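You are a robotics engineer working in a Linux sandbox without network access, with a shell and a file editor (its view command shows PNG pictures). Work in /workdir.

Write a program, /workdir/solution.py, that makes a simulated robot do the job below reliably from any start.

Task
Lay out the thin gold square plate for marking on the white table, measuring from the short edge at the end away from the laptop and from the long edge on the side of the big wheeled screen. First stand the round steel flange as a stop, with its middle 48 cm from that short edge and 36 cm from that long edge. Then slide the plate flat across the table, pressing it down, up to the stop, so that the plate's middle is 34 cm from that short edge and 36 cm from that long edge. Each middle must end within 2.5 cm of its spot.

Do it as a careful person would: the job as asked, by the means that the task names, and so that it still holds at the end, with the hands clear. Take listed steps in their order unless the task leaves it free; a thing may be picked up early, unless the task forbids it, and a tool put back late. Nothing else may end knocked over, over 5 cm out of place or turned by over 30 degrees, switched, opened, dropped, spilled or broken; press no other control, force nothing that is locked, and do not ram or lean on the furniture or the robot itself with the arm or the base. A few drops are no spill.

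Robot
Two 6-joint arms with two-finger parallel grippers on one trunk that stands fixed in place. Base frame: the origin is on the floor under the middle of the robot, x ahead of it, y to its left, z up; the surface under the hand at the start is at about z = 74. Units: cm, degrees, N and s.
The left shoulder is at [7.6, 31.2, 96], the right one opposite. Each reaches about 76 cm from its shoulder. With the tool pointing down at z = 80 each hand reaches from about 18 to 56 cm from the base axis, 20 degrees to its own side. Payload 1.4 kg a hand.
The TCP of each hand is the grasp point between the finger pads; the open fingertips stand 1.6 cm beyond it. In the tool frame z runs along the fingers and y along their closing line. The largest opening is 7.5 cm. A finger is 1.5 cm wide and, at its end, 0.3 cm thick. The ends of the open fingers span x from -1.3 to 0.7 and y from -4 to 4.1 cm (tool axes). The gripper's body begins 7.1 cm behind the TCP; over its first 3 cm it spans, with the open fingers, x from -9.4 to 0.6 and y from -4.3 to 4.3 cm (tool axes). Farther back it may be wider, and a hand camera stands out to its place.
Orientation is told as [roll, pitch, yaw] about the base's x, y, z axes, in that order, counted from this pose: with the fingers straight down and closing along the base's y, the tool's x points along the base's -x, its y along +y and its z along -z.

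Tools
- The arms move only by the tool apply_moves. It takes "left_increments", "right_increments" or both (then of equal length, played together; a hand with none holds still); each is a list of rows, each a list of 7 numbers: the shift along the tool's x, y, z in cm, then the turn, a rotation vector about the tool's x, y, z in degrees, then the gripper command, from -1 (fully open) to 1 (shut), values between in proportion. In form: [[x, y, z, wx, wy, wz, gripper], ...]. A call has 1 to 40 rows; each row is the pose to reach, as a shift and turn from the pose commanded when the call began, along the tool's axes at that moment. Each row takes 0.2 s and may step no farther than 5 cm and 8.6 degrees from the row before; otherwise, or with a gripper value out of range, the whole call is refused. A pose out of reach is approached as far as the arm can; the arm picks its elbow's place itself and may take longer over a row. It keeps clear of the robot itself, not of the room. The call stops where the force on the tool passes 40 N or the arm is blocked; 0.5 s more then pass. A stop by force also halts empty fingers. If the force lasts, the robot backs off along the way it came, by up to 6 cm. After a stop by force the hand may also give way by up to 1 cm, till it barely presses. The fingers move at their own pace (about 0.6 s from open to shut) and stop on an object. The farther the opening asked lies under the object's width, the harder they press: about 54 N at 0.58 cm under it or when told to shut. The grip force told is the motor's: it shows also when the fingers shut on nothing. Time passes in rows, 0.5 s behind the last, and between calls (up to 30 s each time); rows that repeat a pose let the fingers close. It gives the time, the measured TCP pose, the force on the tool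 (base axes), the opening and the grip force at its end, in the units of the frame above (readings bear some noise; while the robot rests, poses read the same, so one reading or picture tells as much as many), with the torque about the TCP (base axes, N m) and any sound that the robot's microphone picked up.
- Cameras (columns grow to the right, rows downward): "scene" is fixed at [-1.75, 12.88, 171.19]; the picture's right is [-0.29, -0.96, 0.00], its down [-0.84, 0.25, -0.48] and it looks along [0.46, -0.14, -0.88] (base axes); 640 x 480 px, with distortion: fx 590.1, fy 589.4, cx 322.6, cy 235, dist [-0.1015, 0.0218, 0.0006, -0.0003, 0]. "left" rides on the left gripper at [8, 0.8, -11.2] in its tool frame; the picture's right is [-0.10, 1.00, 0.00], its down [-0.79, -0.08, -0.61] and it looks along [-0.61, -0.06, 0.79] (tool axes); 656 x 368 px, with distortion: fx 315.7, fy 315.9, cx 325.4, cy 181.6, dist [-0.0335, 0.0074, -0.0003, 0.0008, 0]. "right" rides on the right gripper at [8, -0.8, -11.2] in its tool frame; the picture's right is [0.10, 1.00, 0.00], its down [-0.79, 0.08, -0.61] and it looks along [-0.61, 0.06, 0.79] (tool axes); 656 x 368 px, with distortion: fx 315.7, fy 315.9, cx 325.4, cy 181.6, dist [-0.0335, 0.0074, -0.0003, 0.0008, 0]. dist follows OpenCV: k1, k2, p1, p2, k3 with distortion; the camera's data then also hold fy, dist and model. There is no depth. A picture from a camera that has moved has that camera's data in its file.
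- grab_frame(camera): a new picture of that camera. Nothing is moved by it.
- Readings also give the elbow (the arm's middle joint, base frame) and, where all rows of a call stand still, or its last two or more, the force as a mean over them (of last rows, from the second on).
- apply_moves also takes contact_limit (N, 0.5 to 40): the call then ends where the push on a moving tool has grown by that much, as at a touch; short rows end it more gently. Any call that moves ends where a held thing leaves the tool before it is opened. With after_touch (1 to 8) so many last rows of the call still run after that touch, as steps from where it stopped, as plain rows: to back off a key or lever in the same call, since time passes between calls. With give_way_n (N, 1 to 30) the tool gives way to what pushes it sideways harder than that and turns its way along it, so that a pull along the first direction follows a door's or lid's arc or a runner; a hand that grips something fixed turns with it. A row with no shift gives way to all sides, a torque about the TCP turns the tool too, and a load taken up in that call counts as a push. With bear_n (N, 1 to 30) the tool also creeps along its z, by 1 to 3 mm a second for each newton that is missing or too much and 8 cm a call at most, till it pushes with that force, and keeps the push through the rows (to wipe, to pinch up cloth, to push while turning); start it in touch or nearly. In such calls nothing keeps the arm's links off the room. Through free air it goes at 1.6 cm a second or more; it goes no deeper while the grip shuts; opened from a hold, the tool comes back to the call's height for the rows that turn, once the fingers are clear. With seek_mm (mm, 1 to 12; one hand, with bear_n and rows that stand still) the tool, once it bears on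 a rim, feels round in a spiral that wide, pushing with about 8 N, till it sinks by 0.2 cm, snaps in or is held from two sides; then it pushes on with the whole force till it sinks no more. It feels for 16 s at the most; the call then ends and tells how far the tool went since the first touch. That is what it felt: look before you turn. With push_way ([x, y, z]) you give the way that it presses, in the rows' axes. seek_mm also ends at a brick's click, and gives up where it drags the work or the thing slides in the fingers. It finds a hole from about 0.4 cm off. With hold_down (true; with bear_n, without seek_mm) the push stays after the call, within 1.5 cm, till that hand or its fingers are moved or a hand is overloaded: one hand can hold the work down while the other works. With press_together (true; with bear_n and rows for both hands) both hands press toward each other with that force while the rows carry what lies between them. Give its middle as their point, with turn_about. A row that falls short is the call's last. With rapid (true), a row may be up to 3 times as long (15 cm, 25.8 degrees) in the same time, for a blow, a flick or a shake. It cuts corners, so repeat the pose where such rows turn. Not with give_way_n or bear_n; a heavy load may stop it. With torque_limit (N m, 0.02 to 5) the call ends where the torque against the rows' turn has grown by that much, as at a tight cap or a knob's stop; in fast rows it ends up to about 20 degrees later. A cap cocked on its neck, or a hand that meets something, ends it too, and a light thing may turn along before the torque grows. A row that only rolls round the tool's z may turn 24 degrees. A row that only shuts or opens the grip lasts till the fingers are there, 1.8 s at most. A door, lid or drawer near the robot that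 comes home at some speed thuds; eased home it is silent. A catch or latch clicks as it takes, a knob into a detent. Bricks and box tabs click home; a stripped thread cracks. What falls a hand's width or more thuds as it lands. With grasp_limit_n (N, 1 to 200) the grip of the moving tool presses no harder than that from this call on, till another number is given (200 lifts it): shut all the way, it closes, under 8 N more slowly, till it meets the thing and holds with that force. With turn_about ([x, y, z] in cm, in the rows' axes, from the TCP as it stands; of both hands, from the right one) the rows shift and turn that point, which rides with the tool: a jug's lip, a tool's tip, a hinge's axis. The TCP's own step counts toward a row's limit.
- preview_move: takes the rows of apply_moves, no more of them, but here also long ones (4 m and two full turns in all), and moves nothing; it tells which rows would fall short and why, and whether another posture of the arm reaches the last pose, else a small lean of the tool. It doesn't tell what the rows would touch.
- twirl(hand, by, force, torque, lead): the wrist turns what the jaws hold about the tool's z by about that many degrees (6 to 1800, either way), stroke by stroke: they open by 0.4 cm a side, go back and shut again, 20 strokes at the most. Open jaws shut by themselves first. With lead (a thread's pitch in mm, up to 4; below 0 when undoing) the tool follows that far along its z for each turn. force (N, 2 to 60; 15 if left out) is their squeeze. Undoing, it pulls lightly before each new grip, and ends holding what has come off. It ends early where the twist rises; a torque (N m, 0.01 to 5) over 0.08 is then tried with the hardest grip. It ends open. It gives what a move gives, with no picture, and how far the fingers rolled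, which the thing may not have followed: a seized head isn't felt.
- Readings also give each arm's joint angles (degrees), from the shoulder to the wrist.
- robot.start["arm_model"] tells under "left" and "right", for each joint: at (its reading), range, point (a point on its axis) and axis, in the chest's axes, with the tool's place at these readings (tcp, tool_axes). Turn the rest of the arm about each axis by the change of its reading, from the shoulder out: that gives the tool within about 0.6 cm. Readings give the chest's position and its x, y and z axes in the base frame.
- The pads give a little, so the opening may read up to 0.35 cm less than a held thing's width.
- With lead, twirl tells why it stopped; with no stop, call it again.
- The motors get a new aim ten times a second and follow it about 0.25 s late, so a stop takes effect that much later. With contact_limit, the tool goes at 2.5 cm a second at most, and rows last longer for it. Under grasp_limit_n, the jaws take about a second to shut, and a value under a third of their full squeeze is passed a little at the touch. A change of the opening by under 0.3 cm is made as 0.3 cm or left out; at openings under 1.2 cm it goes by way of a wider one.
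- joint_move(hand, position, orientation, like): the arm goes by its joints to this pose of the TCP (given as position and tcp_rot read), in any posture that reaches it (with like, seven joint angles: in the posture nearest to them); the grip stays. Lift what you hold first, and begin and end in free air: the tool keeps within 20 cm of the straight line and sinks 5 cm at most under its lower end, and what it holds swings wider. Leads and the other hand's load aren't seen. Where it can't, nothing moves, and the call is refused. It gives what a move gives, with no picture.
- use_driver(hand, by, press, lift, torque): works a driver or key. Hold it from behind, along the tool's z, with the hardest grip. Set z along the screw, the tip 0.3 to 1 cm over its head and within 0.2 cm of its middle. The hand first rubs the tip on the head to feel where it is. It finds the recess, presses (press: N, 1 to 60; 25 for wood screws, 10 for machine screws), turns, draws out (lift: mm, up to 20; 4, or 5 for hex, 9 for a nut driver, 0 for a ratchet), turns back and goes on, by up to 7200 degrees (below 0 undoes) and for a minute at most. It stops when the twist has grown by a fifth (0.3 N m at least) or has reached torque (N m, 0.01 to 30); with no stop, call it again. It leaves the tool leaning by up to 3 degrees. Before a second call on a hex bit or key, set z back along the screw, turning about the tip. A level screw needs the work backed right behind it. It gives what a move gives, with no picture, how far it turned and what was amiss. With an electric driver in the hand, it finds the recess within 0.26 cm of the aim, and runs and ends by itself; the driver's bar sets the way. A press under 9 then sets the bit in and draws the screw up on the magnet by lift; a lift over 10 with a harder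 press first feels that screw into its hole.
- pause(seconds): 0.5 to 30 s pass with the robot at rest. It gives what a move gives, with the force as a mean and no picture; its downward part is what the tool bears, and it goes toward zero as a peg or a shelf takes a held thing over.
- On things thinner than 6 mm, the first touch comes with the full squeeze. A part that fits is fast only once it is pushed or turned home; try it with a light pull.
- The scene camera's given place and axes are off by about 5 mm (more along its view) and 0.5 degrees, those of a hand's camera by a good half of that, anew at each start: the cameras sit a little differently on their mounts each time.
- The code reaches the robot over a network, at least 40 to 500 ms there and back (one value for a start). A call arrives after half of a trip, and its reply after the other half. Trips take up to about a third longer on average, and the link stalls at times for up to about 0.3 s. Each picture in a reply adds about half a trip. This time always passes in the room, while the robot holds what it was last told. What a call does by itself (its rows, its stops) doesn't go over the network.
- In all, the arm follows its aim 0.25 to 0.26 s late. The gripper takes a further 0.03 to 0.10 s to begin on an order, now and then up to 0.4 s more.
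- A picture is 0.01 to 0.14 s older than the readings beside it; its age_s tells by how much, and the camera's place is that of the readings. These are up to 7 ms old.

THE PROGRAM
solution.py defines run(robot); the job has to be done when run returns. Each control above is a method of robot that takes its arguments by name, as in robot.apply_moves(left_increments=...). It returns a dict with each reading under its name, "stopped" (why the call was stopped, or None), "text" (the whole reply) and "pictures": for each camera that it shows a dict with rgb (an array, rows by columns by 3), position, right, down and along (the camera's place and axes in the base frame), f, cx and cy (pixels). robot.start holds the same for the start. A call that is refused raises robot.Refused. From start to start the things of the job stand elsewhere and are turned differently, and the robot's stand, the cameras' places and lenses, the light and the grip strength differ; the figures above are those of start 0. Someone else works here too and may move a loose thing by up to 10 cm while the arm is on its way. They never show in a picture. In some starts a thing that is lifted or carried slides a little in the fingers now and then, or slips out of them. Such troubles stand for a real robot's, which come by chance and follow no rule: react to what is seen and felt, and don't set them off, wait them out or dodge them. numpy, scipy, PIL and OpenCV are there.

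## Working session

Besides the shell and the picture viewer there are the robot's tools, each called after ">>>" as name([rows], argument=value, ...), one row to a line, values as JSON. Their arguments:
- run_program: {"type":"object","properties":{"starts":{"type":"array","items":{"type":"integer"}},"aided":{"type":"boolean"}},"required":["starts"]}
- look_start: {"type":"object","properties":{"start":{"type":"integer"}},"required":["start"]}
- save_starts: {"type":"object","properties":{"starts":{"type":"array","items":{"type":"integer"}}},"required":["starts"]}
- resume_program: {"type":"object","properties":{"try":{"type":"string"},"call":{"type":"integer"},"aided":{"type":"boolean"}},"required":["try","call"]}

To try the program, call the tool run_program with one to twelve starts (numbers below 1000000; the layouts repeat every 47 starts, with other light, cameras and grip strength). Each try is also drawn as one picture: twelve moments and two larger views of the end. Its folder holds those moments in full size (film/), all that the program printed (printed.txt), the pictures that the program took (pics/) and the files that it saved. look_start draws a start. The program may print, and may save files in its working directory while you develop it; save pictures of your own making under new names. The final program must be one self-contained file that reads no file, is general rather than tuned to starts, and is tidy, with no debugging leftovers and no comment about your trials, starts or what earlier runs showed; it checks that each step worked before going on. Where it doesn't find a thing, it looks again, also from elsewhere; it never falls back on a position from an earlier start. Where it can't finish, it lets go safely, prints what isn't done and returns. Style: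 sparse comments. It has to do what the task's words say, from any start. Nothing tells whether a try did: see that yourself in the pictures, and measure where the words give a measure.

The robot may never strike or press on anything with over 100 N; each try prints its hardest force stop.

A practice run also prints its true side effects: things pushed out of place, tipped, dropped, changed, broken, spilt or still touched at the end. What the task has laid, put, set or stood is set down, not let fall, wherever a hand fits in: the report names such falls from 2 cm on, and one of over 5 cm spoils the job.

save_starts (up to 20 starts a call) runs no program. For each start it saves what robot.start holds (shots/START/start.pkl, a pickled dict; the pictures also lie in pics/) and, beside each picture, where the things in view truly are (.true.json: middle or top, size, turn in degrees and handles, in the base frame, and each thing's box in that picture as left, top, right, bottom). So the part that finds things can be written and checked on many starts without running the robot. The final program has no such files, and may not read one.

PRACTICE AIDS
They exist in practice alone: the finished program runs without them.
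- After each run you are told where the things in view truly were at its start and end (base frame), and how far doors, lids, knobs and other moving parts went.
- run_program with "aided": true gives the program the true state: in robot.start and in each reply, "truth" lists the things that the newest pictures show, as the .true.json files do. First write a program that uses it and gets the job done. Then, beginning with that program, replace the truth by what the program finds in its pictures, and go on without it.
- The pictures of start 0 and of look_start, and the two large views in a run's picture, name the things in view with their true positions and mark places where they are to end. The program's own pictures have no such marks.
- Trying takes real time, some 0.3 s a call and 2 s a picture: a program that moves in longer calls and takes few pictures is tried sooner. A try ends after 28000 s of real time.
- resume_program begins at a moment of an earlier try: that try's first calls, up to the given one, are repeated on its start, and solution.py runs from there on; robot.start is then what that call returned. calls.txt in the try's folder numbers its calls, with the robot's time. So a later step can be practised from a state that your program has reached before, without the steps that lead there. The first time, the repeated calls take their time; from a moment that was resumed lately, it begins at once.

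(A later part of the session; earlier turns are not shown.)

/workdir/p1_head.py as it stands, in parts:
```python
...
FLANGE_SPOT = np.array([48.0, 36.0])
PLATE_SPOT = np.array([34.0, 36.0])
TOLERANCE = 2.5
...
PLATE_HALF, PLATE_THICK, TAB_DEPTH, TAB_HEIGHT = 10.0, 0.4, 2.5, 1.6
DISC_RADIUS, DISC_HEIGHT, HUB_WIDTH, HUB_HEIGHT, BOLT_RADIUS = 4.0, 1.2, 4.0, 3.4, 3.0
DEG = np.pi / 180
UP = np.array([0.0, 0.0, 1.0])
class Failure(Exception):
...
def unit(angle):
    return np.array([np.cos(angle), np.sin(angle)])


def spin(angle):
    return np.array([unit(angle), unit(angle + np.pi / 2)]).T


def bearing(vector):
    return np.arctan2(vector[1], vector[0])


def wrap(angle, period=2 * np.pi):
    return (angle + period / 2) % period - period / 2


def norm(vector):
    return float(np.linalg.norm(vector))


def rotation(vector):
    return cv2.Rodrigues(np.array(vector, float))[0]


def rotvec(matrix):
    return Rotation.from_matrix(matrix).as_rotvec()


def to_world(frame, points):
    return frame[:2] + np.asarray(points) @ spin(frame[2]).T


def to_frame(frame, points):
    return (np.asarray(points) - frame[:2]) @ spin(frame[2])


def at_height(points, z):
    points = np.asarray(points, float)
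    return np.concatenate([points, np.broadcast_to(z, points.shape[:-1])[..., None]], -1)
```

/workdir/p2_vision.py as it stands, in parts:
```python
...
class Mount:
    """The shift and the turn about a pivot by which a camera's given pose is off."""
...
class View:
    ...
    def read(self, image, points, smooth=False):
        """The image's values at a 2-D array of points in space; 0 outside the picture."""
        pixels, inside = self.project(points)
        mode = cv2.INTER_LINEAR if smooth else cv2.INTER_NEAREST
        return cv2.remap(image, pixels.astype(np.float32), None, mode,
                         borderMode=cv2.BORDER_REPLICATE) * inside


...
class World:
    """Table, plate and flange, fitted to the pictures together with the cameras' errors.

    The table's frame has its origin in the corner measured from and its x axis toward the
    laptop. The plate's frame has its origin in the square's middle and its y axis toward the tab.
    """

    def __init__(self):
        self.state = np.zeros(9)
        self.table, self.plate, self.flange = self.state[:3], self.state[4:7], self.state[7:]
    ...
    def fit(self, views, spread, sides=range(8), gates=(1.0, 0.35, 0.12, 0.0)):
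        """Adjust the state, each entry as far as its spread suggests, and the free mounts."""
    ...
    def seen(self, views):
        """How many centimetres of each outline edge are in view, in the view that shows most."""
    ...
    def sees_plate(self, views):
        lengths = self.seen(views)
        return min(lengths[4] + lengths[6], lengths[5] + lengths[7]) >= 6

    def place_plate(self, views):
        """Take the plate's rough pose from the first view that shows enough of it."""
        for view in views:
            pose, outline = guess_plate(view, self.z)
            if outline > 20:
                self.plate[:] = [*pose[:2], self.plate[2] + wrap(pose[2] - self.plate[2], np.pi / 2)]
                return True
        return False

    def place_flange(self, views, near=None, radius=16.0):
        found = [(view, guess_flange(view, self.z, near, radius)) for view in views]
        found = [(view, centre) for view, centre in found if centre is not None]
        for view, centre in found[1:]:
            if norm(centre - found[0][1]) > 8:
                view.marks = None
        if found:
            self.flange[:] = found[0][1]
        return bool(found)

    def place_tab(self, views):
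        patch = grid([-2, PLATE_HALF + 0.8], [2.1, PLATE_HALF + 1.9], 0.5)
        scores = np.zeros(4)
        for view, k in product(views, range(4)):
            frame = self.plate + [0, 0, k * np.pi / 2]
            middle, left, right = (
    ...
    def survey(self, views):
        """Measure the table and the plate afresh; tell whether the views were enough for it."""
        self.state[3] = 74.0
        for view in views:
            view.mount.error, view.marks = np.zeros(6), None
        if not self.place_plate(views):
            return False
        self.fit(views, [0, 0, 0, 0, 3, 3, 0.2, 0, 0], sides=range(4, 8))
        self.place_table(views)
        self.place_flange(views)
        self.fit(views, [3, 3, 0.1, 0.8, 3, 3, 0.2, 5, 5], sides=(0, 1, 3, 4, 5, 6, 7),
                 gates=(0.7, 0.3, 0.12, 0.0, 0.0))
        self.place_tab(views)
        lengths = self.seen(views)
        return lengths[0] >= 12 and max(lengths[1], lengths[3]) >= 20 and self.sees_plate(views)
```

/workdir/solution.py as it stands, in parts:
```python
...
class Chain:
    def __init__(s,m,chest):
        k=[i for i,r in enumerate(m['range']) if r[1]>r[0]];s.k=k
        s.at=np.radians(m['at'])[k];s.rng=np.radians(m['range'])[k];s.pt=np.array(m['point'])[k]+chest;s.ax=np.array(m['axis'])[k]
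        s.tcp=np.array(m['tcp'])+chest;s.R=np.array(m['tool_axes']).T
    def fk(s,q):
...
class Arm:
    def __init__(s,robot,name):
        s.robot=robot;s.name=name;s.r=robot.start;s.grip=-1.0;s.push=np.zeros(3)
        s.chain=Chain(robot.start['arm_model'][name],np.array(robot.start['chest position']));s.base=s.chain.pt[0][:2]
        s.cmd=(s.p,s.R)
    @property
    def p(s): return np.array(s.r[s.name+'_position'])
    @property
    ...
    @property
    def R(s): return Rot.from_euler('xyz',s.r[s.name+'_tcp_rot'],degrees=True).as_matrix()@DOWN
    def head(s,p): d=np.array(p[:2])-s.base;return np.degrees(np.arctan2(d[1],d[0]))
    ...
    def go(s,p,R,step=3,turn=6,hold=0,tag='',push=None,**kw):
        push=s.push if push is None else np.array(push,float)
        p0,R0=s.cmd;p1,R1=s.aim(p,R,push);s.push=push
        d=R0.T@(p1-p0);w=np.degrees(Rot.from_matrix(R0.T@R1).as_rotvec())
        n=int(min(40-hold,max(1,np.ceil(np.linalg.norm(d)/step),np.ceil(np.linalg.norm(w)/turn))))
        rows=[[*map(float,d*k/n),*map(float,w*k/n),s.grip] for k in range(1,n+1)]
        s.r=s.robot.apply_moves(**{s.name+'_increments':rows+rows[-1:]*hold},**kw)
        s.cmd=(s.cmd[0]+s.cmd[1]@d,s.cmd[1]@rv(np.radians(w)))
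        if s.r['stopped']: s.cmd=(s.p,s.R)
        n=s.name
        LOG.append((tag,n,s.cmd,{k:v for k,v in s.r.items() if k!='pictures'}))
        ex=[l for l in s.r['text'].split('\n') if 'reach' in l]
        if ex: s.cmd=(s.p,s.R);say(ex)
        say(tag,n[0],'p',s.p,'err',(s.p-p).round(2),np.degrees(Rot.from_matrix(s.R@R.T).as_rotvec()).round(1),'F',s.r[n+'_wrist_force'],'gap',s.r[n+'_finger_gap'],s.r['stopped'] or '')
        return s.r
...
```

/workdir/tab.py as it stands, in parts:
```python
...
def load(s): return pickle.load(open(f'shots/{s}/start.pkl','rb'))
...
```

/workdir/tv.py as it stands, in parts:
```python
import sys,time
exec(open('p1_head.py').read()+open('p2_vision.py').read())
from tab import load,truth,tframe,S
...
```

```bash
cd /workdir && cat > p3_arm.py <<'E'


# ---------------------------------------------------------------- moving

DOWN = np.diag([-1.0, 1.0, -1.0])
CAMERA = np.array([8.0, 0.0, -11.2])
FINGERTIPS = np.array([0.5, 0.0, 1.6])
JOINT_STIFFNESS = np.array([8000, 8000, 8000, 1000, 1000, 1000])
BODY_FRONT = 20.5
OPEN, AJAR, SHUT = -1.0, -0.62, 1.0


def attitude(heading, lean):
    """Fingers side by side, pointing down and by the lean toward the heading."""
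    return rotation(heading * UP) @ rotation([0, -lean, 0]) @ DOWN


class Chain:
    def __init__(self, model, chest):
        self.used = [i for i, (low, high) in enumerate(model["range"]) if high > low]
        self.rest = np.radians(model["at"])[self.used]
        self.low, self.high = (np.radians(model["range"])[self.used] + [3 * DEG, -3 * DEG]).T
        self.points = np.array(model["point"])[self.used] + chest
        self.axes = np.array(model["axis"])[self.used]
        self.tcp = np.array(model["tcp"]) + chest
        self.tool = np.array(model["tool_axes"]).T
        upper, fore = np.diff(self.points[1:4], axis=0)
        straight_elbow = self.rest[2] - np.arccos(upper @ fore / norm(upper) / norm(fore))
        self.low[2] = straight_elbow + 11 * DEG

    def forward(self, joints):
        """The tool's position and axes, and the Jacobian."""
        turn, shift, points, axes = np.eye(3), np.zeros(3), [], []
        for point, axis, angle in zip(self.points, self.axes, joints - self.rest):
            points.append(turn @ point + shift)
            axes.append(turn @ axis)
            turn = turn @ rotation(axis * angle)
            shift = points[-1] - turn @ point
        position = turn @ self.tcp + shift
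        return position, turn @ self.tool, np.c_[np.cross(axes, position - points), axes].T

    def inverse(self, position, tool):
        """The joint angles that come nearest to a pose, and by how much they miss it."""
        joints, weights = self.rest, np.repeat([1.0, 100.0], 3)
        for _ in range(60):
            at, axes, jacobian = self.forward(joints)
            miss = np.r_[position - at, rotvec(tool @ axes.T)] * weights
            jacobian *= weights[:, None]
            pull = jacobian.T @ miss
            jacobian *= np.where(pull < 0, joints > self.low, joints < self.high)
            step = np.linalg.solve(jacobian.T @ jacobian + (0.1 + 5 * norm(miss)) * np.eye(6), jacobian.T @ miss)
            joints = np.clip(joints + step / max(1.0, norm(step) / 0.5), self.low, self.high)
            if norm(step) < 1e-3:
                break
        return joints, norm(miss)


class Arm:
    """Poses are in the scene camera's frame; the mount's error tells how far the readings are off."""

    def __init__(self, robot, name):
        self.robot, self.name, self.reply = robot, name, robot.start
        self.chain = Chain(robot.start["arm_model"][name], np.array(robot.start["chest position"]))
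        self.shoulder = self.chain.points[0, :2]
        self.command = self.reading()
        self.error, self.trim, self.grip = np.zeros(6), np.zeros(3), OPEN

    def reading(self):
        turn = Rotation.from_euler("xyz", self.reply[self.name + "_tcp_rot"], degrees=True)
        return np.array(self.reply[self.name + "_position"], float), turn.as_matrix() @ DOWN

    @property
    def position(self):
        return self.reading()[0] + self.error[:3]

    @property
    def tool(self):
        return rotation(self.error[3:]) @ self.reading()[1]

    @property
    def gap(self):
        return self.reply[self.name + "_finger_gap"]

    def view(self):
        picture = self.robot.grab_frame(camera=self.name)["pictures"][self.name]
        return View(picture, Mount(self.reading()[0], 0.7, 3 * DEG))

    def facing(self, point):
        return bearing(point[:2] - self.shoulder)

    def _joints(self, position, tool):
        return self.chain.inverse(position - self.error[:3], rotation(-self.error[3:]) @ tool)

    def shortfall(self, position, tool):
        """By how much a pose near the table is out of reach, or too near the robot's body."""
        cramped = BODY_FRONT - min((position + tool @ CAMERA)[0], position[0] - 3)
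        return max(cramped, 0.0) + self._joints(position, tool)[1]

    def _play(self, rows):
        rows = [[*map(float, row), self.grip] for row in rows]
        self.reply = self.robot.apply_moves(**{self.name + "_increments": rows})
        if self.reply["stopped"] or "reach" in self.reply["text"]:
            self.command = self.reading()
        return not self.reply["stopped"]

    def go(self, position, tool, pace=2.5, push=(0, 0, 0)):
        """Move straight to a pose, with the soft joints wound up so that they push with that force."""
        joints, _ = self._joints(position + self.trim, tool)
        joints = joints + np.array(push) @ self.chain.forward(joints)[2][:3] / JOINT_STIFFNESS
        (start, axes), self.command = self.command, self.chain.forward(joints)[:2]
        move = np.r_[(self.command[0] - start) @ axes, rotvec(axes.T @ self.command[1]) / DEG]
        count = int(np.clip(np.ceil(max(norm(move[:3]) / pace, norm(move[3:]) / min(5, 4 * pace))), 2, 40))
        return self._play(np.outer(np.sin(np.linspace(0, np.pi / 2, count + 1)[1:]) ** 2, move))

    def settle(self, position, tool, pace=2.5, push=(0, 0, 0)):
        """Move to a pose in free air and take out what the joints lag behind."""
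        reachable = self.chain.forward(self._joints(position, tool)[0])[0]
        for attempt in range(3):
            if not self.go(position, tool, pace, push):
                return False
            lag = reachable - self.reading()[0]
            if norm(lag) < 0.3 or attempt == 2:
                break
            self.trim = np.clip(self.trim + 0.8 * lag, -1.5, 1.5)
        return True

    def set_grip(self, grip):
        self.grip = grip
        self._play(np.zeros((4, 6)))

    def rise(self, height):
        if self.position[2] < height - 2:
            self.go(at_height(self.position[:2], height), self.tool, pace=1.2)

    def park(self, x, y, z, heading, lean):
        self.error, self.trim, self.grip = np.zeros(6), np.zeros(3), OPEN
        if norm(self.position - [x, y, z]) > 2.5:
            self.go(np.array([x, y, z]), attitude(heading * DEG, lean * DEG))
E
cat > p4_job.py <<'E'


# ---------------------------------------------------------------- the job

# Poses (x, y, z, heading, lean) of the left and the right hand that leave the work in view.
LOOKOUTS = [((23, 55, 100, -35, 10), (38, -36, 99, 90, 8)),
            ((32, 46, 98, -100, 0), (34, -46, 98, 80, 0)),
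            ((28, 38, 98, -70, 15), (46, -36, 96, 105, 0)),
            ((42, 44, 97, -85, 10), (28, -30, 98, 55, 0))]
GRASP_HEIGHT, CARRY_LIFT, FLANGE_WEIGHT = 2.2, 1.8, 5.4
PRESS, DRAG, STEERING, TURNING_ROOM = 13.0, 4.0, 2.2 * DEG, 6.0


class Job:
    def __init__(self, robot):
        self.robot, self.world = robot, World()
        self.arms = [Arm(robot, "left"), Arm(robot, "right")]
        self.scene = Mount(robot.start["pictures"]["scene"]["position"], 0.6, 0.5 * DEG)
        self.undone = "standing the flange and sliding the plate"

    def look(self, *arms):
        picture = self.robot.grab_frame(camera="scene")["pictures"]["scene"]
        return [View(picture, self.scene)] + [arm.view() for arm in arms]

    def overlook(self, find, things):
        for poses in LOOKOUTS:
            for arm, pose in zip(self.arms, poses):
                arm.rise(self.world.z + 8)
                arm.park(*pose)
            if find(self.look(*self.arms)):
                return
        raise Failure(f"could not see {things}")

    def look_closely(self, arm, find):
        views = self.look(arm)
        found = find(views)
        if found:
            arm.error = views[1].mount.error
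        return found

    def plan_carry(self, spots):
        """The arm, one lean for both spots so that the flange stays upright, and a heading at each."""
        plans = []
        for arm in sorted(self.arms, key=lambda arm: max(norm(spot[:2] - arm.shoulder) for spot in spots)):
            for lean in np.arange(25, 51, 2.5) * DEG:
                costs, headings = [], []
                for spot in spots:
                    options = []
                    for swing in np.array([0, -15, 15, -30, 30, -45, 45]) * DEG:
                        heading = arm.facing(spot) + swing
                        options.append((arm.shortfall(spot, attitude(heading, lean)), heading))
                        if options[-1][0] < 0.1 or norm(spot[:2] - arm.shoulder) > 50:
                            break
                    costs.append(min(options)[0])
                    headings.append(min(options)[1])
                plans.append((5 * costs[0] + costs[1], costs[0], arm, lean, headings))
                if max(costs) < 0.1:
                    return arm, min(lean + 2.5 * DEG, 50 * DEG), headings
        _, shortfall, *plan = min(plans, key=lambda plan: plan[0])
        if shortfall > 1:
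            raise Failure("the flange is out of reach")
        return plan

    def stand_flange(self):
        """Carry the flange to its spot by the hub; tell whether it was set down there."""
        world = self.world
        goal = to_world(world.table, FLANGE_SPOT)
        arm, lean, (heading, end_heading) = self.plan_carry(at_height([world.flange, goal], world.z + GRASP_HEIGHT))
        expected = world.flange.copy()
        arm.go(at_height(expected - 4 * unit(heading), world.z + 8), attitude(heading, min(lean, 32 * DEG)))
        if not self.look_closely(arm, world.find_flange) or norm(world.flange - expected) > 2:
            return False

        tool, arm.grip = attitude(heading, lean), AJAR
        arm.settle(at_height(world.flange, world.z + 5.5), tool, pace=1.2)
        arm.go(at_height(world.flange, world.z + GRASP_HEIGHT), tool, pace=0.6)
        arm.set_grip(SHUT)
        held = arm.position
        place = at_height(goal + (held[:2] - world.flange) @ unit(heading) * unit(end_heading), held[2])
        path = to_frame(world.plate, np.linspace(world.flange, goal, 30))
        lift = UP * (CARRY_LIFT + TAB_HEIGHT * (np.linalg.norm(path - [0, PLATE_HALF], axis=1).min() < 10))
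        weight, end_tool = FLANGE_WEIGHT * UP, attitude(end_heading, lean)

        def holding():
            return abs(arm.gap - HUB_WIDTH) < 0.6

        placed = (holding() and arm.go(held + lift, tool, 0.7, weight)
                  and holding() and arm.settle(place + lift, end_tool, 1.2, weight)
                  and holding() and arm.go(place, end_tool, 0.5, weight)
                  and arm.go(place - 0.4 * UP, end_tool, 0.6))
        self.let_go(arm)
        return placed

    def let_go(self, arm):
        """Lower whatever the hand still holds to the table, unwind the joints and open."""
        position = arm.position
        if arm.grip == SHUT and arm.gap > 1:
            position[2] = min(position[2], self.world.z + GRASP_HEIGHT)
        arm.trim = np.zeros(3)
        arm.go(position, arm.tool, pace=0.6)
        if arm.grip != OPEN:
            arm.set_grip(OPEN)

    def plate_goal(self):
        """Squared to the table and touching the flange, with the tab at one side."""
        world = self.world
        yaw = world.plate[2] + wrap(world.table[2] - world.plate[2], np.pi)
        along = to_frame(world.table, world.flange)[0] - DISC_RADIUS - PLATE_HALF
        across = PLATE_SPOT[1] - TAB_DEPTH / 4 * np.cos(yaw - world.table[2])
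        return np.r_[to_world(world.table, [along, across]), yaw]

    def plate_is_at(self, goal, slack=1.0):
        short, across = (goal[:2] - self.world.plate[:2]) @ spin(self.world.table[2])
        turn = abs(goal[2] - self.world.plate[2])
        return -1 < short < 0.15 * slack and abs(across) < 0.5 * slack and turn < 4 * DEG * slack

    def next_leg(self, goal):
        """The plate's next shift and turn. It turns only as it travels, and needs room for that."""
        world = self.world
        forward, turn = unit(world.table[2]), goal[2] - world.plate[2]
        way = goal[:2] - world.plate[:2]
        if abs(turn) > 10 * DEG:
            way = way - TURNING_ROOM * forward
            if norm(way) < 2.5:
                way = way + spin(world.table[2]) @ [-1, 5]
        else:
            way = way + forward * (-1.2 if norm(way) > 2.5 else 0.15)
        way = way / np.ceil(norm(way) / 6 + 1e-9)
        return np.r_[way, np.clip(turn, -STEERING * norm(way), STEERING * norm(way))]

    def pressing_pose(self, arm, tips, height=0.0):
        """The most upright pose with the fingertips over (x, y, heading), and its shortfall."""
        poses = []
        for lean in np.array([15, 20, 25, 30, 35, 40, 5]) * DEG:
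            tool = attitude(tips[2], lean)
            position = at_height(tips[:2], self.world.z + height) - tool @ FINGERTIPS
            beyond = position + at_height(1.5 * unit(arm.facing(position)), 0.0)
            poses.append((position, tool, arm.shortfall(position, tool) + arm.shortfall(beyond, tool)))
            if poses[-1][2] < 0.2:
                break
        return min(poses, key=lambda pose: pose[2])

    def plan_stroke(self, goal):
        """The arm and the place for its fingertips, as near the plate's middle as the reach allows."""
        plate, plans = self.world.plate, []
        arms = sorted(self.arms, key=lambda arm: norm(plate[:2] - arm.shoulder) + norm(goal[:2] - arm.shoulder))
        for inward, arm in product((0, 2.5, 5, -3), arms):
            turn = goal[2] - plate[2]
            swing = np.clip(arm.facing(goal) - turn - arm.facing(plate), -55 * DEG, 55 * DEG)
            tips = np.r_[plate[:2] - inward * unit(arm.facing(plate)), arm.facing(plate) + swing]
            end = np.r_[to_world(goal, to_frame(plate, tips[:2])), tips[2] + turn]
            first, last = self.pressing_pose(arm, tips), self.pressing_pose(arm, end)
            lean = np.arccos(-max(first[1][2, 2], last[1][2, 2]))
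            cost = 10 * first[2] + last[2] + max(0.0, lean / DEG - 31) / 10
            if cost < 0.3:
                return arm, tips
            plans.append((cost, arm, tips))
        return min(plans, key=lambda plan: plan[0])[1:]

    def slide_plate(self, goal):
        """Press on the plate and lead it toward the goal for as long as it follows."""
        world = self.world
        arm, tips = self.plan_stroke(goal)
        expected = world.plate.copy()
        arm.go(*self.pressing_pose(arm, tips, 4.5)[:2])
        if not self.look_closely(arm, world.find_plate) or norm((world.plate - expected) * [1, 1, 10]) > 1.5:
            return
        position, tool, _ = self.pressing_pose(arm, tips)
        following = arm.go(position, tool, 0.7) and arm.go(position, tool, 0.7, -PRESS * UP)
        for _ in range(14):
            if not following or self.plate_is_at(goal):
                break
            before, leg = world.plate.copy(), self.next_leg(goal)
            tips = np.r_[to_world(before + leg, to_frame(before, tips[:2])), tips[2] + leg[2]]
            position, tool, shortfall = self.pressing_pose(arm, tips)
            if shortfall > 2.5 or np.abs(to_frame(before + leg, tips[:2])).max() > 7:
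                break
            following = (arm.go(position, tool, 0.5, [*(DRAG * unit(bearing(leg))), -PRESS])
                         and world.find_plate(self.look(arm), before + leg)
                         and norm((before + leg - world.plate)[:2]) < 2.5)
        self.let_go(arm)

    def work(self):
        world = self.world
        self.overlook(world.survey, "the table's edges, the plate and the flange")
        self.scene.free = False
        allowed, strokes = 0.5, 0
        for _ in range(16):
            spot = to_world(world.table, FLANGE_SPOT)
            if norm(world.flange - spot) > allowed:
                self.undone = "standing the flange and sliding the plate"
                if np.abs(to_frame(world.plate, spot)).max() < PLATE_HALF + DISC_RADIUS + 1.5:
                    self.slide_plate(np.r_[to_world(world.table, PLATE_SPOT - [TURNING_ROOM, 0]), world.plate[2]])
                elif self.stand_flange():
                    allowed = min(allowed + 0.4, 0.7 * TOLERANCE)
            elif not self.plate_is_at(self.plate_goal(), slack=2):
                self.undone, allowed = "sliding the plate up to the flange", 0.7 * TOLERANCE
                self.slide_plate(self.plate_goal())
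            else:
                return
            self.overlook(world.find_both, "the plate and the flange")
        raise Failure("too many attempts")


def run(robot):
    job = Job(robot)
    try:
        job.work()
    except (Failure, robot.Refused) as reason:
        for arm in job.arms:
            job.let_go(arm)
            arm.rise(job.world.z + 16)
        print(f"Not done: {job.undone} ({reason}).")
        return
    world = job.world
    for name, middle in (("flange", world.flange), ("plate", world.plate[:2])):
        print("The {} is {:.1f} cm from the short edge and {:.1f} cm from the long edge.".format(
            name, *to_frame(world.table, middle)))
E
python3 - <<'E'
s=open('p2_vision.py').read()
s=s.replace('''        lengths = self.seen(views)
        return lengths[0] >= 12 and max(lengths[1], lengths[3]) >= 20 and self.sees_plate(views)
''','''        lengths = self.seen(views)
        return found and lengths[0] >= 12 and max(lengths[1], lengths[3]) >= 20 and self.sees_plate(views)

    def find_plate(self, views, expected=None):
        if expected is not None:
            self.plate[:] = expected
        if not self.place_plate(views) and expected is None:
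            return False
        self.fit(views, [0, 0, 0, 0, 3, 3, 0.2, 0, 0], sides=(0, 1, 3, 4, 5, 6, 7))
        return self.sees_plate(views)

    def find_flange(self, views):
        before = self.flange.copy()
        if not (self.place_flange(views, before) or self.place_flange(views)):
            return False
        spread = 5.0
        if views[0].marks is None and norm(self.flange - before) < 2.5:
            self.flange[:], spread = before, 0.4
        self.fit(views, [0, 0, 0, 0, 0, 0, 0, spread, spread], sides=(0, 1, 3))
        return True

    def find_both(self, views):
        if not self.find_plate(views):
            return False
        self.place_tab(views)
        return self.find_flange(views)
''').replace("        self.place_flange(views)\n        self.fit(views, [3, 3","        found = self.place_flange(views)\n        self.fit(views, [3, 3")
open('p2_vision.py','w').write(s)
E
cat > p9_dev.py <<'E'


# ---- dev wrapper
import pickle, time, traceback
_run = run
LOG, SNAP, TRUE = [], [], {}
np.set_printoptions(suppress=True, precision=2, linewidth=220)
def say(*a): print(*a, file=open('log.txt', 'a'))
def _truth(r):
    TRUE.update({t['name']: t for t in r.get('truth', [])})
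    return ' '.join(f"{n[6]}{np.round(TRUE[n]['centre'],1)}{TRUE[n]['yaw']:.0f}/{TRUE[n]['tilt']:.0f}" for n in ('steel flange', 'build plate') if n in TRUE)
_go, _grip, _look, _init, _fit = Arm.go, Arm.set_grip, Job.look, View.__init__, World.fit
def go(s, p, R, pace=2.5, push=(0, 0, 0)):
    o = _go(s, p, R, pace, push); r = s.reply
    LOG.append((s.name, p, R, push, s.command, s.error, {k: v for k, v in r.items() if k != 'pictures'}))
    say(f"t{r['time']:.0f}", s.name[0], np.round(p, 1), f"h{bearing(R[:,1])/DEG-90:.0f} l{np.arccos(-R[2,2])/DEG:.0f}", np.round(push).astype(int), 'err', (s.position - p).round(1), (rotvec(s.tool @ R.T) / DEG).round().astype(int),
        'F', np.round(r[s.name + '_wrist_force']).astype(int), 'gap', s.gap, _truth(r), r['stopped'] or '', *[l[:170] for l in r['text'].split('\n') if 'reach' in l or 'sound' in l])
    return o
def grip(s, g): _grip(s, g); say('   grip', g, s.gap, s.position.round(1), _truth(s.reply))
def init(s, pic, m): _init(s, pic, m); s.pic = pic
def _wrap(name):
    f = getattr(World, name)
    def g(s, views, *a):
        before = s.state.copy(); errs = [(v.mount.pivot, v.mount.error.copy(), v.mount.free) for v in views]; t = time.process_time()
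        o = f(s, views, *a)
        SNAP.append((name, [v.pic for v in views], errs, before, a, s.state.copy(), dict(TRUE)))
        say(f'  #{len(SNAP)-1}', name, o, 'F', to_frame(s.table, s.flange), 'P', to_frame(s.table, s.plate[:2]), round(wrap(s.plate[2] - s.table[2]) / DEG, 1),
            *[''.join(str(min(9, int(x / 2.2))) for x in s.seen([v])) + f':{0 if v.marks is None else len(v.marks)}' for v in views],
            *([(views[1].mount.error / [1, 1, 1, DEG, DEG, DEG]).round(1)] if len(views) == 2 else []), *([s.state[:4]] if name == 'survey' else []), f'{time.process_time()-t:.1f}s')
        return o
    setattr(World, name, g)
for n in ('survey', 'find_plate', 'find_flange'): _wrap(n)
Arm.go, Arm.set_grip, View.__init__ = go, grip, init
def run(robot):
    _truth(robot.start)
    try: _run(robot)
    finally: pickle.dump((LOG, SNAP, {k: v for k, v in robot.start.items() if k != 'pictures'}), open('data.pkl', 'wb'))
E
cat > mk.sh <<'E'
#!/bin/bash
cd /workdir; cat p1_head.py p2_vision.py p3_arm.py p4_job.py > final.py
if [ "$1" = final ]; then cp final.py solution.py; else cat final.py p9_dev.py > solution.py; fi
python3 -m pyflakes final.py 2>/dev/null; python3 -c "import final"
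E
chmod +x mk.sh && ./mk.sh && cat > t6.py <<'E'
from final import *
import time
from tab import load,S
np.set_printoptions(suppress=True,precision=1,linewidth=200)
class R: pass
for s in range(47):
    r=R();r.start=load(s);j=Job(r);w=j.world
    V=[View(r.start['pictures']['scene'],j.scene)]+[View(r.start['pictures'][a.name],Mount(a.position,.7,3*DEG)) for a in j.arms]
    ok=w.survey(V)
    if s==0: print([[round(a._joints(np.array(p[:3]),attitude(p[3]*DEG,p[4]*DEG))[1],1) for a,p in zip(j.arms,P)] for P in LOOKOUTS])
    g=to_world(w.table,FLANGE_SPOT);t=time.time()
    try: a,l,h=j.plan_carry(at_height([w.flange,g],w.z+2.2))
    except Failure as e: print(s,e);continue
    o=f"{s} {ok} {a.name[0]} lean {l/DEG:.0f} sw {(h[0]-a.facing(w.flange))/DEG:.0f} {(h[1]-a.facing(g))/DEG:.0f} sf {a.shortfall(at_height(w.flange,w.z+2.2),attitude(h[0],l)):.1f} {a.shortfall(at_height(g,w.z+2.2),attitude(h[1],l)):.1f} {time.time()-t:.1f}s"
    w.flange[:]=g;G=j.plate_goal();t=time.time();a,tips=j.plan_stroke(G)
    print(o,'|',a.name[0],w.plate[:2],tips[:2]-w.plate[:2],round((tips[2]-a.facing(tips))/DEG),round((G[2]-w.plate[2])/DEG),f'{time.time()-t:.1f}s')
E
python3 t6.py
```

```text
[[0.0, 0.0], [4.5, 0.0], [0.0, 0.0], [0.0, 0.0]]
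0 True l lean 42 sw 0 0 sf 0.0 0.0 0.0s | r [34.7 -8.9] [0. 0.] -5 0 0.0s
1 True l lean 28 sw 0 0 sf 0.0 0.0 0.0s | l [33.2 -2.2] [0. 0.] 19 0 0.0s
2 False l lean 28 sw 0 0 sf 0.0 0.0 0.0s | l [32.8 -3.8] [ 1.9 -2.3] -13 0 0.2s
3 True l lean 45 sw 0 0 sf 0.0 0.0 0.1s | r [40.5 -6.8] [0. 0.] -2 0 0.0s
4 True r lean 32 sw 0 0 sf 0.0 0.0 0.0s | r [ 31.9 -10.3] [0. 0.] -7 0 0.0s
5 True l lean 28 sw 0 0 sf 0.0 0.0 0.0s | l [33.6  0.9] [0. 0.] 18 0 0.0s
6 True l lean 32 sw 0 0 sf 0.0 0.0 0.0s | r [27.5  1.9] [0. 0.] 21 -43 0.0s
7 False l lean 28 sw 0 0 sf 0.0 0.0 0.0s | l [30.4  1.1] [0. 0.] 20 0 0.0s
8 True l lean 32 sw 0 0 sf 0.0 0.0 0.0s | r [30.6 -7.6] [0. 0.] -8 0 0.0s
9 False l lean 28 sw 0 0 sf 0.0 0.0 0.0s | l [34.1  5.3] [0. 0.] 18 0 0.0s
10 True l lean 30 sw 0 0 sf 0.0 0.0 0.0s | l [29.6  6.5] [0. 0.] -40 58 0.0s
11 True r lean 37 sw 0 0 sf 0.0 0.0 0.0s | r [32.2 -8.5] [0. 0.] -7 0 0.0s
12 True l lean 50 sw 0 0 sf 0.0 0.0 0.1s | r [37.9 -6.7] [0. 0.] -6 0 0.0s
13 False l lean 28 sw 0 0 sf 0.0 0.0 0.0s | l [31.9 -0.7] [0. 0.] 20 0 0.0s
14 True l lean 30 sw 0 0 sf 0.0 0.0 0.0s | l [35.3  1.2] [0. 0.] 18 0 0.0s
15 True l lean 37 sw 0 0 sf 0.0 0.0 0.0s | r [36.2 -3.8] [0. 0.] -6 0 0.0s
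16 True r lean 32 sw 0 0 sf 0.0 0.0 0.0s | r [ 31.2 -10.8] [0. 0.] -7 0 0.0s
17 True l lean 47 sw 0 0 sf 0.0 0.0 0.0s | r [36.7 -7. ] [0. 0.] -7 0 0.0s
18 True l lean 28 sw 0 0 sf 0.0 0.0 0.0s | l [31.5 -0.4] [0. 0.] 18 0 0.0s
19 True l lean 30 sw 0 0 sf 0.0 0.0 0.0s | r [33.3 -3.2] [0. 0.] -7 0 0.0s
20 True r lean 37 sw 0 0 sf 0.0 0.0 0.0s | r [ 30.8 -10.1] [0. 0.] -8 0 0.0s
21 True l lean 50 sw 0 0 sf 0.0 0.3 0.3s | r [37.6 -8.4] [0. 0.] -6 0 0.0s
22 True l lean 28 sw -15 0 sf 0.0 0.0 0.0s | l [61.4 -4.2] [-4.3  2.6] 10 0 0.3s
23 True l lean 28 sw 0 0 sf 0.0 0.0 0.0s | r [31.9 -3.4] [0. 0.] -8 0 0.0s
24 True l lean 37 sw 0 0 sf 0.0 0.0 0.0s | r [36.1 -4.8] [0. 0.] -5 0 0.0s
25 True l lean 35 sw 0 0 sf 0.0 0.0 0.0s | l [37.6 -1. ] [0. 0.] 17 0 0.0s
26 True l lean 32 sw 0 0 sf 0.0 0.0 0.0s | r [33.8 -6.7] [0. 0.] -5 0 0.0s
27 True l lean 40 sw 0 0 sf 0.0 0.0 0.0s | r [35.4 -4. ] [0. 0.] -7 0 0.0s
28 True l lean 37 sw 0 0 sf 0.0 0.0 0.0s | r [32.5 -7.4] [0. 0.] -7 0 0.0s
29 True l lean 50 sw 0 0 sf 0.0 0.0 0.1s | l [38.4  3.6] [0. 0.] 35 -29 0.0s
30 True l lean 50 sw 0 0 sf 0.0 0.0 0.1s | r [39.4 -9.3] [0. 0.] -3 0 0.0s
31 True l lean 28 sw -15 0 sf 0.0 0.0 0.0s | r [ 60.5 -10. ] [-2.3 -0.9] 15 0 0.2s
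32 True l lean 35 sw 0 0 sf 0.0 0.0 0.0s | r [33.4 -5.5] [0. 0.] -7 0 0.0s
33 True r lean 42 sw 0 0 sf 0.0 0.0 0.1s | r [34.8 -8.1] [0. 0.] -7 0 0.0s
34 True l lean 28 sw 0 0 sf 0.0 0.0 0.0s | r [ 63.8 -16. ] [-2.4 -0.6] 15 0 0.2s
35 True l lean 35 sw 0 0 sf 0.0 0.0 0.0s | r [35.2 -5.6] [0. 0.] -5 0 0.0s
36 True l lean 37 sw 0 0 sf 0.0 0.0 0.0s | l [32.1  5.1] [0. 0.] -40 53 0.0s
37 True r lean 37 sw 0 0 sf 0.0 0.0 0.0s | r [ 33.7 -11.7] [0. 0.] -6 0 0.0s
38 False l lean 28 sw 0 0 sf 0.0 0.0 0.0s | r [30.9 -5. ] [0. 0.] -7 0 0.0s
39 True l lean 50 sw 0 0 sf 0.0 0.4 0.2s | r [33.2  0.5] [0. 0.] -55 66 0.0s
40 False l lean 42 sw 0 0 sf 0.0 0.0 0.0s | r [ 32.1 -11.4] [0. 0.] -7 0 0.0s
41 True l lean 40 sw 0 0 sf 0.0 0.0 0.0s | r [33.8 -5.7] [0. 0.] -8 0 0.0s
42 True l lean 37 sw 0 0 sf 0.0 0.0 0.0s | l [38.8 -1. ] [0. 0.] 17 0 0.0s
43 True l lean 37 sw 0 0 sf 0.0 0.0 0.0s | r [33.2 -8.2] [0. 0.] -7 0 0.0s
44 True l lean 42 sw 0 0 sf 0.0 5.1 0.3s | r [ 39.9 -12.6] [0. 0.] -3 0 0.0s
45 False l lean 35 sw 0 0 sf 0.0 0.0 0.0s | r [30.3 -9.1] [0. 0.] -9 0 0.0s
46 True l lean 37 sw 0 0 sf 0.0 0.0 0.0s | l [37.8 -0.9] [0. 0.] 17 0 0.0s
```

>>> run_program(starts=[0,21,10,78], aided=true)

```text
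start 0: the program ran to its end; ended at 132 s after 67 calls; force stops 0; side effects: none; picture: runs/010_start0/film.png
truly, at the start (base frame, cm): steel flange middle [56.1, 19.3, 75.6], turned -59.0 degrees; window table top [91.1, 12.1, 74.0], turned -165.0 degrees; build plate middle [34.2, -7.8, 74.7], turned -165.0 degrees
truly, at the end (base frame, cm): steel flange middle [63.2, 0.8, 75.6], turned -74.0 degrees; window table top [91.1, 12.1, 74.0], turned -165.0 degrees; build plate middle [49.6, -2.6, 74.7], turned -165.0 degrees
The flange is 47.9 cm from the short edge and 36.3 cm from the long edge.
The plate is 33.8 cm from the short edge and 35.3 cm from the long edge.

start 21: the program ran to its end; ended at 108 s after 69 calls; force stops 0; side effects: none; picture: runs/010_start21/film.png
truly, at the start (base frame, cm): steel flange middle [53.8, 23.5, 74.9], turned -123.0 degrees; window table top [96.4, 6.4, 73.2], turned -171.0 degrees; build plate middle [37.7, -7.4, 74.0], turned -171.0 degrees
truly, at the end (base frame, cm): steel flange middle [68.3, -2.0, 74.9], turned -139.0 degrees; window table top [96.4, 6.4, 73.2], turned -171.0 degrees; build plate middle [54.4, -3.8, 74.0], turned -171.0 degrees
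The flange is 48.8 cm from the short edge and 36.1 cm from the long edge.
The plate is 34.7 cm from the short edge and 35.3 cm from the long edge.

start 10: the program ran to its end; ended at 116 s after 74 calls; force stops 0; side effects: none; picture: runs/010_start10/film.png
truly, at the start (base frame, cm): steel flange middle [46.8, 37.3, 76.4], turned 62.0 degrees; window table top [91.0, 26.7, 74.7], turned -160.0 degrees; build plate middle [29.8, 6.7, 75.5], turned 141.0 degrees
truly, at the end (base frame, cm): steel flange middle [63.9, 12.5, 76.4], turned 33.0 degrees; window table top [91.0, 26.7, 74.7], turned -160.0 degrees; build plate middle [50.5, 8.9, 75.5], turned -163.0 degrees
The flange is 47.9 cm from the short edge and 35.4 cm from the long edge.
The plate is 33.9 cm from the short edge and 35.4 cm from the long edge.

start 78: the program ran to its end; ended at 111 s after 62 calls; force stops 0; side effects: none; picture: runs/010_start78/film.png
truly, at the start (base frame, cm): steel flange middle [32.7, 4.4, 76.0], turned -149.0 degrees; window table top [49.8, 46.7, 74.3], turned -78.0 degrees; build plate middle [66.4, -11.3, 75.1], turned -78.0 degrees; computer mouse middle [32.6, 51.2, 76.2], turned -79.0 degrees; remote control middle [58.7, 40.7, 75.2], turned 1.0 degrees
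truly, at the end (base frame, cm): steel flange middle [60.0, 18.2, 76.0], turned -119.0 degrees; window table top [49.8, 46.7, 74.3], turned -78.0 degrees; build plate middle [62.0, 4.4, 75.1], turned -79.0 degrees; computer mouse middle [32.6, 51.2, 76.2], turned -79.0 degrees; laptop lid middle [40.1, 94.6, 87.3], turned to 12.0 degrees (shut -89.0, open 12.0)
truly, parts that move: laptop lid turns from -89 (shut) to 12 (open) degrees: 12 at the start, 12 to 12 on the way, 12 at the end
The flange is 48.0 cm from the short edge and 35.8 cm from the long edge.
The plate is 34.1 cm from the short edge and 35.4 cm from the long edge.
```

```bash
cd /workdir
ls runs/010_start0 runs/010_start0/*/ | head -40; cat $(find runs/010_start0 -name log.txt)
```

```text
runs/010_start0:
calls.txt
data.pkl
film
film.png
log.txt
pics
printed.txt
solution.py

runs/010_start0/film/:
00_0s.png
01_15s.png
02_22s.png
03_43s.png
04_50s.png
05_64s.png
06_75s.png
07_91s.png
08_97s.png
09_112s.png
10_120s.png
11_132s.png

runs/010_start0/pics/:
000_left.json
000_left.png
000_right.json
000_right.png
000_scene.json
000_scene.png
004_scene.json
004_scene.png
005_left.json
005_left.png
006_right.json
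006_right.png
009_scene.json
009_scene.png
010_left.json
t2 l [ 23  55 100] h-35 l10 [0 0 0] err [-0.  -0.1 -0. ] [0 0 0] F [-1 -4 -3] gap 7.5 f[56.1 19.3 75.6]-59/0 p[34.2 -7.8 74.7]-165/0 
t7 r [ 38 -36  99] h90 l8 [0 0 0] err [-0.2 -0.   0.3] [0 0 0] F [-3  1 -2] gap 7.5 f[56.1 19.3 75.6]-59/0 p[34.2 -7.8 74.7]-165/0 
  #0 survey True F [45.87 56.01] P [17.6  34.32] 0.0 99099995:6 96000392:5 90089956:0 [ 26.84 -47.15   0.26  73.79] 1.0s
t15 l [52.6 19.7 81.8] h-12 l32 [0 0 0] err [-0.4  0.2  0.2] [0 0 0] F [-4  1  1] gap 7.5 f[56.1 19.3 75.6]-59/0 p[34.2 -7.8 74.7]-165/0 
  #1 find_flange True F [45.79 56.15] P [17.6  34.32] 0.0 99099995:0 00090000:7 [ 0.3 -0.3  0.5  0.6 -2.5  0.9] 0.1s
t19 l [56.4 19.  79.3] h-12 l42 [0 0 0] err [ 0.  -0.2  0.6] [0 0 0] F [2 0 1] gap 6.1 f[56.1 19.3 75.6]-59/0 p[34.2 -7.8 74.7]-165/0 
t20 l [56.4 19.  79.3] h-12 l42 [0 0 0] err [ 0.1 -0.2  0.1] [0 0 0] F [-1 -1  2] gap 6.1 f[56.1 19.3 75.6]-59/0 p[34.2 -7.8 74.7]-165/0 
t22 l [56.4 19.  76. ] h-12 l42 [0 0 0] err [ 0.3 -0.2  0.4] [ 0 -1  0] F [ 0 -1  3] gap 6.1 f[56.2 19.3 75.6]-59/0 p[34.2 -7.8 74.7]-165/0 
   grip 1.0 3.84 [56.9 19.  76.4] f[56.1 19.1 75.6]-59/0 p[34.2 -7.8 74.7]-165/0
t27 l [56.9 19.  78.2] h-12 l42 [0 0 5] err [-0.2  0.1 -1.5] [0 0 0] F [ 0 -1 -8] gap 3.84 f[55.7 19.2 75.8]-59/2 p[34.2 -7.8 74.7]-165/0 
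t32 l [64.2 -0.1 78.2] h-27 l42 [0 0 5] err [-0.1  0.5 -0.3] [0 0 0] F [-10   5  -5] gap 3.84 f[63.4  0.7 76.5]-73/2 p[34.2 -7.8 74.7]-165/0 
t33 l [64.2 -0.1 78.2] h-27 l42 [0 0 5] err [-0.  -0.1 -0. ] [0 0 0] F [-16  10  -4] gap 3.84 f[63.7  0.2 76.6]-74/2 p[34.2 -7.8 74.7]-165/0 
t35 l [64.2 -0.1 76.4] h-27 l42 [0 0 5] err [ 0.1 -0.1  0.9] [0 0 0] F [-8  5 -1] gap 3.84 f[63.8  0.1 75.8]-74/2 p[34.2 -7.8 74.7]-165/0 
t38 l [64.2 -0.1 76. ] h-27 l42 [0 0 0] err [ 0.6 -0.2  1.1] [ 0 -1  0] F [ 2 -1  1] gap 3.84 f[64.4 -0.1 75.7]-73/0 p[34.2 -7.8 74.7]-165/0 
t39 l [64.8 -0.3 76. ] h-27 l44 [0 0 0] err [ 0.  -0.2  1. ] [0 0 0] F [-2  2  1] gap 3.84 f[64.4 -0.2 75.6]-73/0 p[34.2 -7.8 74.7]-165/0 
   grip -1.0 7.5 [65.  -0.3 77. ] f[64.5 -0.2 75.6]-73/0 p[34.2 -7.8 74.7]-165/0
t43 l [65.  -0.3 81.8] h-27 l44 [0 0 0] err [-0.3  0.  -0.8] [0 1 0] F [-3  2 -1] gap 7.5 f[64.4 -0.2 75.6]-73/0 p[34.2 -7.8 74.7]-165/0 
t50 l [ 23  55 100] h-35 l10 [0 0 0] err [ 0.2 -0.3 -0. ] [ 0 -1  0] F [-2 -4 -3] gap 7.5 f[64.4 -0.2 75.6]-73/0 p[34.2 -7.8 74.7]-165/0 
  #2 find_plate True F [45.79 56.15] P [17.6  34.32] 0.0 99099995:0 95000382:0 90069956:0 0.1s
  #3 find_flange True F [48.88 35.06] P [17.6  34.32] 0.0 99099995:6 96000452:0 00070105:0 0.4s
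t57 r [61.3 -2.4 81.8] h27 l32 [0 0 0] err [-0.1 -0.3  0.5] [0 0 0] F [-7 -4  1] gap 7.5 f[64.4 -0.2 75.6]-73/0 p[34.2 -7.8 74.7]-165/0 
  #4 find_flange True F [48.76 35.26] P [17.6  34.32] 0.0 69099995:0 00090000:6 [ 0.5 -0.4 -0.2  0.3 -0.1 -1.1] 0.1s
t60 r [64.7 -0.4 79.3] h27 l45 [0 0 0] err [ 0.  -0.3 -0.1] [0 0 0] F [2 0 0] gap 6.1 f[64.4 -0.2 75.6]-73/0 p[34.2 -7.8 74.7]-165/0 
t62 r [64.7 -0.4 79.3] h27 l45 [0 0 0] err [ 0.1 -0.1  0.1] [0 0 0] F [-6 -4  0] gap 6.1 f[64.4 -0.2 75.6]-73/0 p[34.2 -7.8 74.7]-165/0 
t64 r [64.7 -0.4 76. ] h27 l45 [0 0 0] err [0.2 0.1 1.2] [1 0 0] F [1 0 2] gap 6.1 f[64.4 -0.2 75.6]-73/0 p[34.2 -7.8 74.7]-165/0 
   grip 1.0 3.92 [65.1 -0.4 77.1] f[64.4  0.  75.6]-74/0 p[34.2 -7.8 74.7]-165/0
t69 r [65.1 -0.4 78.9] h27 l45 [0 0 5] err [-0.3 -0.1 -0.5] [-1  1  0] F [-5 -3 -7] gap 3.92 f[63.9 -0.1 76.7]-74/2 p[34.2 -7.8 74.7]-165/0 
t71 r [64.1  0.3 78.9] h28 l45 [0 0 5] err [-0.4 -0.1 -1.3] [-1  1  0] F [13  6 -8] gap 3.92 f[62.7  0.5 75.7]-73/0 p[34.2 -7.8 74.7]-165/0 
t72 r [64.1  0.3 78.9] h28 l45 [0 0 5] err [-0.1 -0.2 -0.4] [-1  1  0] F [-12  -6  -6] gap 3.91 f[63.   0.6 76.7]-73/0 p[34.2 -7.8 74.7]-165/0 
t74 r [64.1  0.3 78.9] h28 l45 [0 0 5] err [0.2 0.1 0.5] [0 1 0] F [-12  -6  -5] gap 3.91 f[63.4  0.8 77.7]-73/0 p[34.2 -7.8 74.7]-165/0 
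t75 r [64.1  0.3 77.1] h28 l45 [0 0 5] err [0.5 0.3 2.5] [0 0 0] F [-5 -3 -4] gap 3.91 f[63.7  1.  77.9]-73/2 p[34.2 -7.8 74.7]-165/0 
t78 r [64.1  0.3 76.7] h28 l45 [0 0 0] err [-0.3 -0.1  0.5] [-1  2  0] F [-8 -4 -1] gap 3.91 f[63.   0.7 75.7]-73/0 p[34.2 -7.8 74.7]-165/0 
t80 r [63.8  0.2 76. ] h27 l43 [0 0 0] err [0.1 0.  1.2] [0 0 0] F [-5 -3  2] gap 3.91 f[63.1  0.8 75.6]-74/0 p[34.2 -7.8 74.7]-165/0 
   grip -1.0 7.5 [64.   0.2 77.2] f[63.1  0.8 75.6]-74/0 p[34.2 -7.8 74.7]-165/0
t85 r [64.   0.2 81.8] h27 l43 [0 0 0] err [-0.4 -0.2 -1.3] [0 1 0] F [-4 -2 -2] gap 7.5 f[63.1  0.8 75.6]-74/0 p[34.2 -7.8 74.7]-165/0 
t90 r [ 38 -36  99] h90 l8 [0 0 0] err [ 0.1  0.2 -0.2] [0 0 0] F [4 1 1] gap 7.5 f[63.1  0.8 75.6]-74/0 p[34.2 -7.8 74.7]-165/0 
  #5 find_plate True F [48.76 35.26] P [17.59 34.32] 0.0 99099995:0 95000382:0 90079935:0 0.1s
  #6 find_flange True F [47.85 36.31] P [17.59 34.32] 0.0 99099995:6 96000432:0 00070205:0 0.1s
t96 r [35.  -9.4 80. ] h30 l15 [0 0 0] err [-0.3 -0.2  0. ] [0 0 0] F [-3 -3  2] gap 7.5 f[63.1  0.8 75.6]-74/0 p[34.2 -7.8 74.7]-165/0 
  #7 find_plate True F [47.85 36.31] P [17.53 34.36] -0.1 99092095:0 09058503:0 [ 0.6 -0.5 -0.  -0.1 -1.  -2.1] 0.1s
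t100 r [35.  -9.4 75.5] h30 l15 [0 0 0] err [0.2 0.1 0.5] [ 0 -1 -1] F [-3 -2  5] gap 7.5 f[63.1  0.8 75.6]-74/0 p[34.2 -7.8 74.7]-165/0 
t102 r [35.  -9.4 75.5] h30 l15 [  0   0 -13] err [ 0.1 -0.   0.4] [0 0 0] F [ 0  0 15] gap 7.48 f[63.1  0.8 75.6]-74/0 p[34.2 -7.8 74.7]-165/0 
t107 r [39.7 -7.8 75.5] h30 l15 [  4   1 -13] err [-0.8 -0.5  0.4] [-1  2  0] F [-8 -2 16] gap 7.49 f[63.1  0.8 75.6]-74/0 p[37.6 -6.6 74.7]-164/0 
  #8 find_plate True F [47.85 36.31] P [21.23 34.63] 0.6 99091595:0 09087501:0 [ 0.4 -0.4  0.  -0.2 -0.9 -1.8] 0.1s
t112 r [45.1 -5.9 75.5] h30 l15 [  4   1 -13] err [0.  0.3 0.4] [ 0 -1  0] F [-8 -3 14] gap 7.49 f[63.1  0.8 75.6]-74/0 p[43.9 -3.9 74.7]-165/0 
  #9 find_plate True F [47.85 36.31] P [28.01 35.6 ] 0.2 89092595:0 09067501:0 [ 0.4 -0.4  0.1 -0.1 -0.9 -1.8] 0.1s
t116 r [49.7 -4.9 75.5] h30 l15 [  4   1 -13] err [-0.4  0.2  0.4] [0 0 0] F [-8 -2 14] gap 7.49 f[63.1  0.8 75.6]-74/0 p[48.  -2.9 74.7]-165/0 
  #10 find_plate True F [47.85 36.31] P [32.2  35.45] -0.1 79092594:0 09077601:0 [ 0.4 -0.3  0.  -0.1 -0.8 -1.8] 0.1s
t119 r [51.4 -4.5 75.5] h30 l15 [  4   1 -13] err [-0.5  0.1  0.4] [0 0 0] F [-9 -3 14] gap 7.49 f[63.2  0.8 75.6]-74/0 p[49.6 -2.6 74.7]-165/0 
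  #11 find_plate True F [47.85 36.31] P [33.78 35.36] -0.2 79091585:0 09075501:0 [ 0.3 -0.3  0.  -0.1 -0.8 -1.8] 0.1s
t123 r [50.9 -4.4 75.8] h30 l15 [0 0 0] err [0.1 0.1 0.3] [0 0 0] F [-3 -2  0] gap 7.5 f[63.2  0.8 75.6]-74/0 p[49.6 -2.6 74.7]-165/0 
t125 r [51.1 -4.3 81.8] h29 l15 [0 0 0] err [-0.3 -0.1 -1.1] [-1  1  0] F [ 3  2 -1] gap 7.5 f[63.2  0.8 75.6]-74/0 p[49.6 -2.6 74.7]-165/0 
t129 r [ 38 -36  99] h90 l8 [0 0 0] err [-0.   0.4 -0.4] [0 1 0] F [ 1  0 -2] gap 7.5 f[63.2  0.8 75.6]-74/0 p[49.6 -2.6 74.7]-165/0 
  #12 find_plate True F [47.85 36.31] P [33.79 35.34] -0.2 99095995:0 96002000:0 90081693:0 0.1s
  #13 find_flange True F [47.89 36.32] P [33.79 35.34] -0.2 99095995:6 96002000:0 00090002:0 0.2s
```

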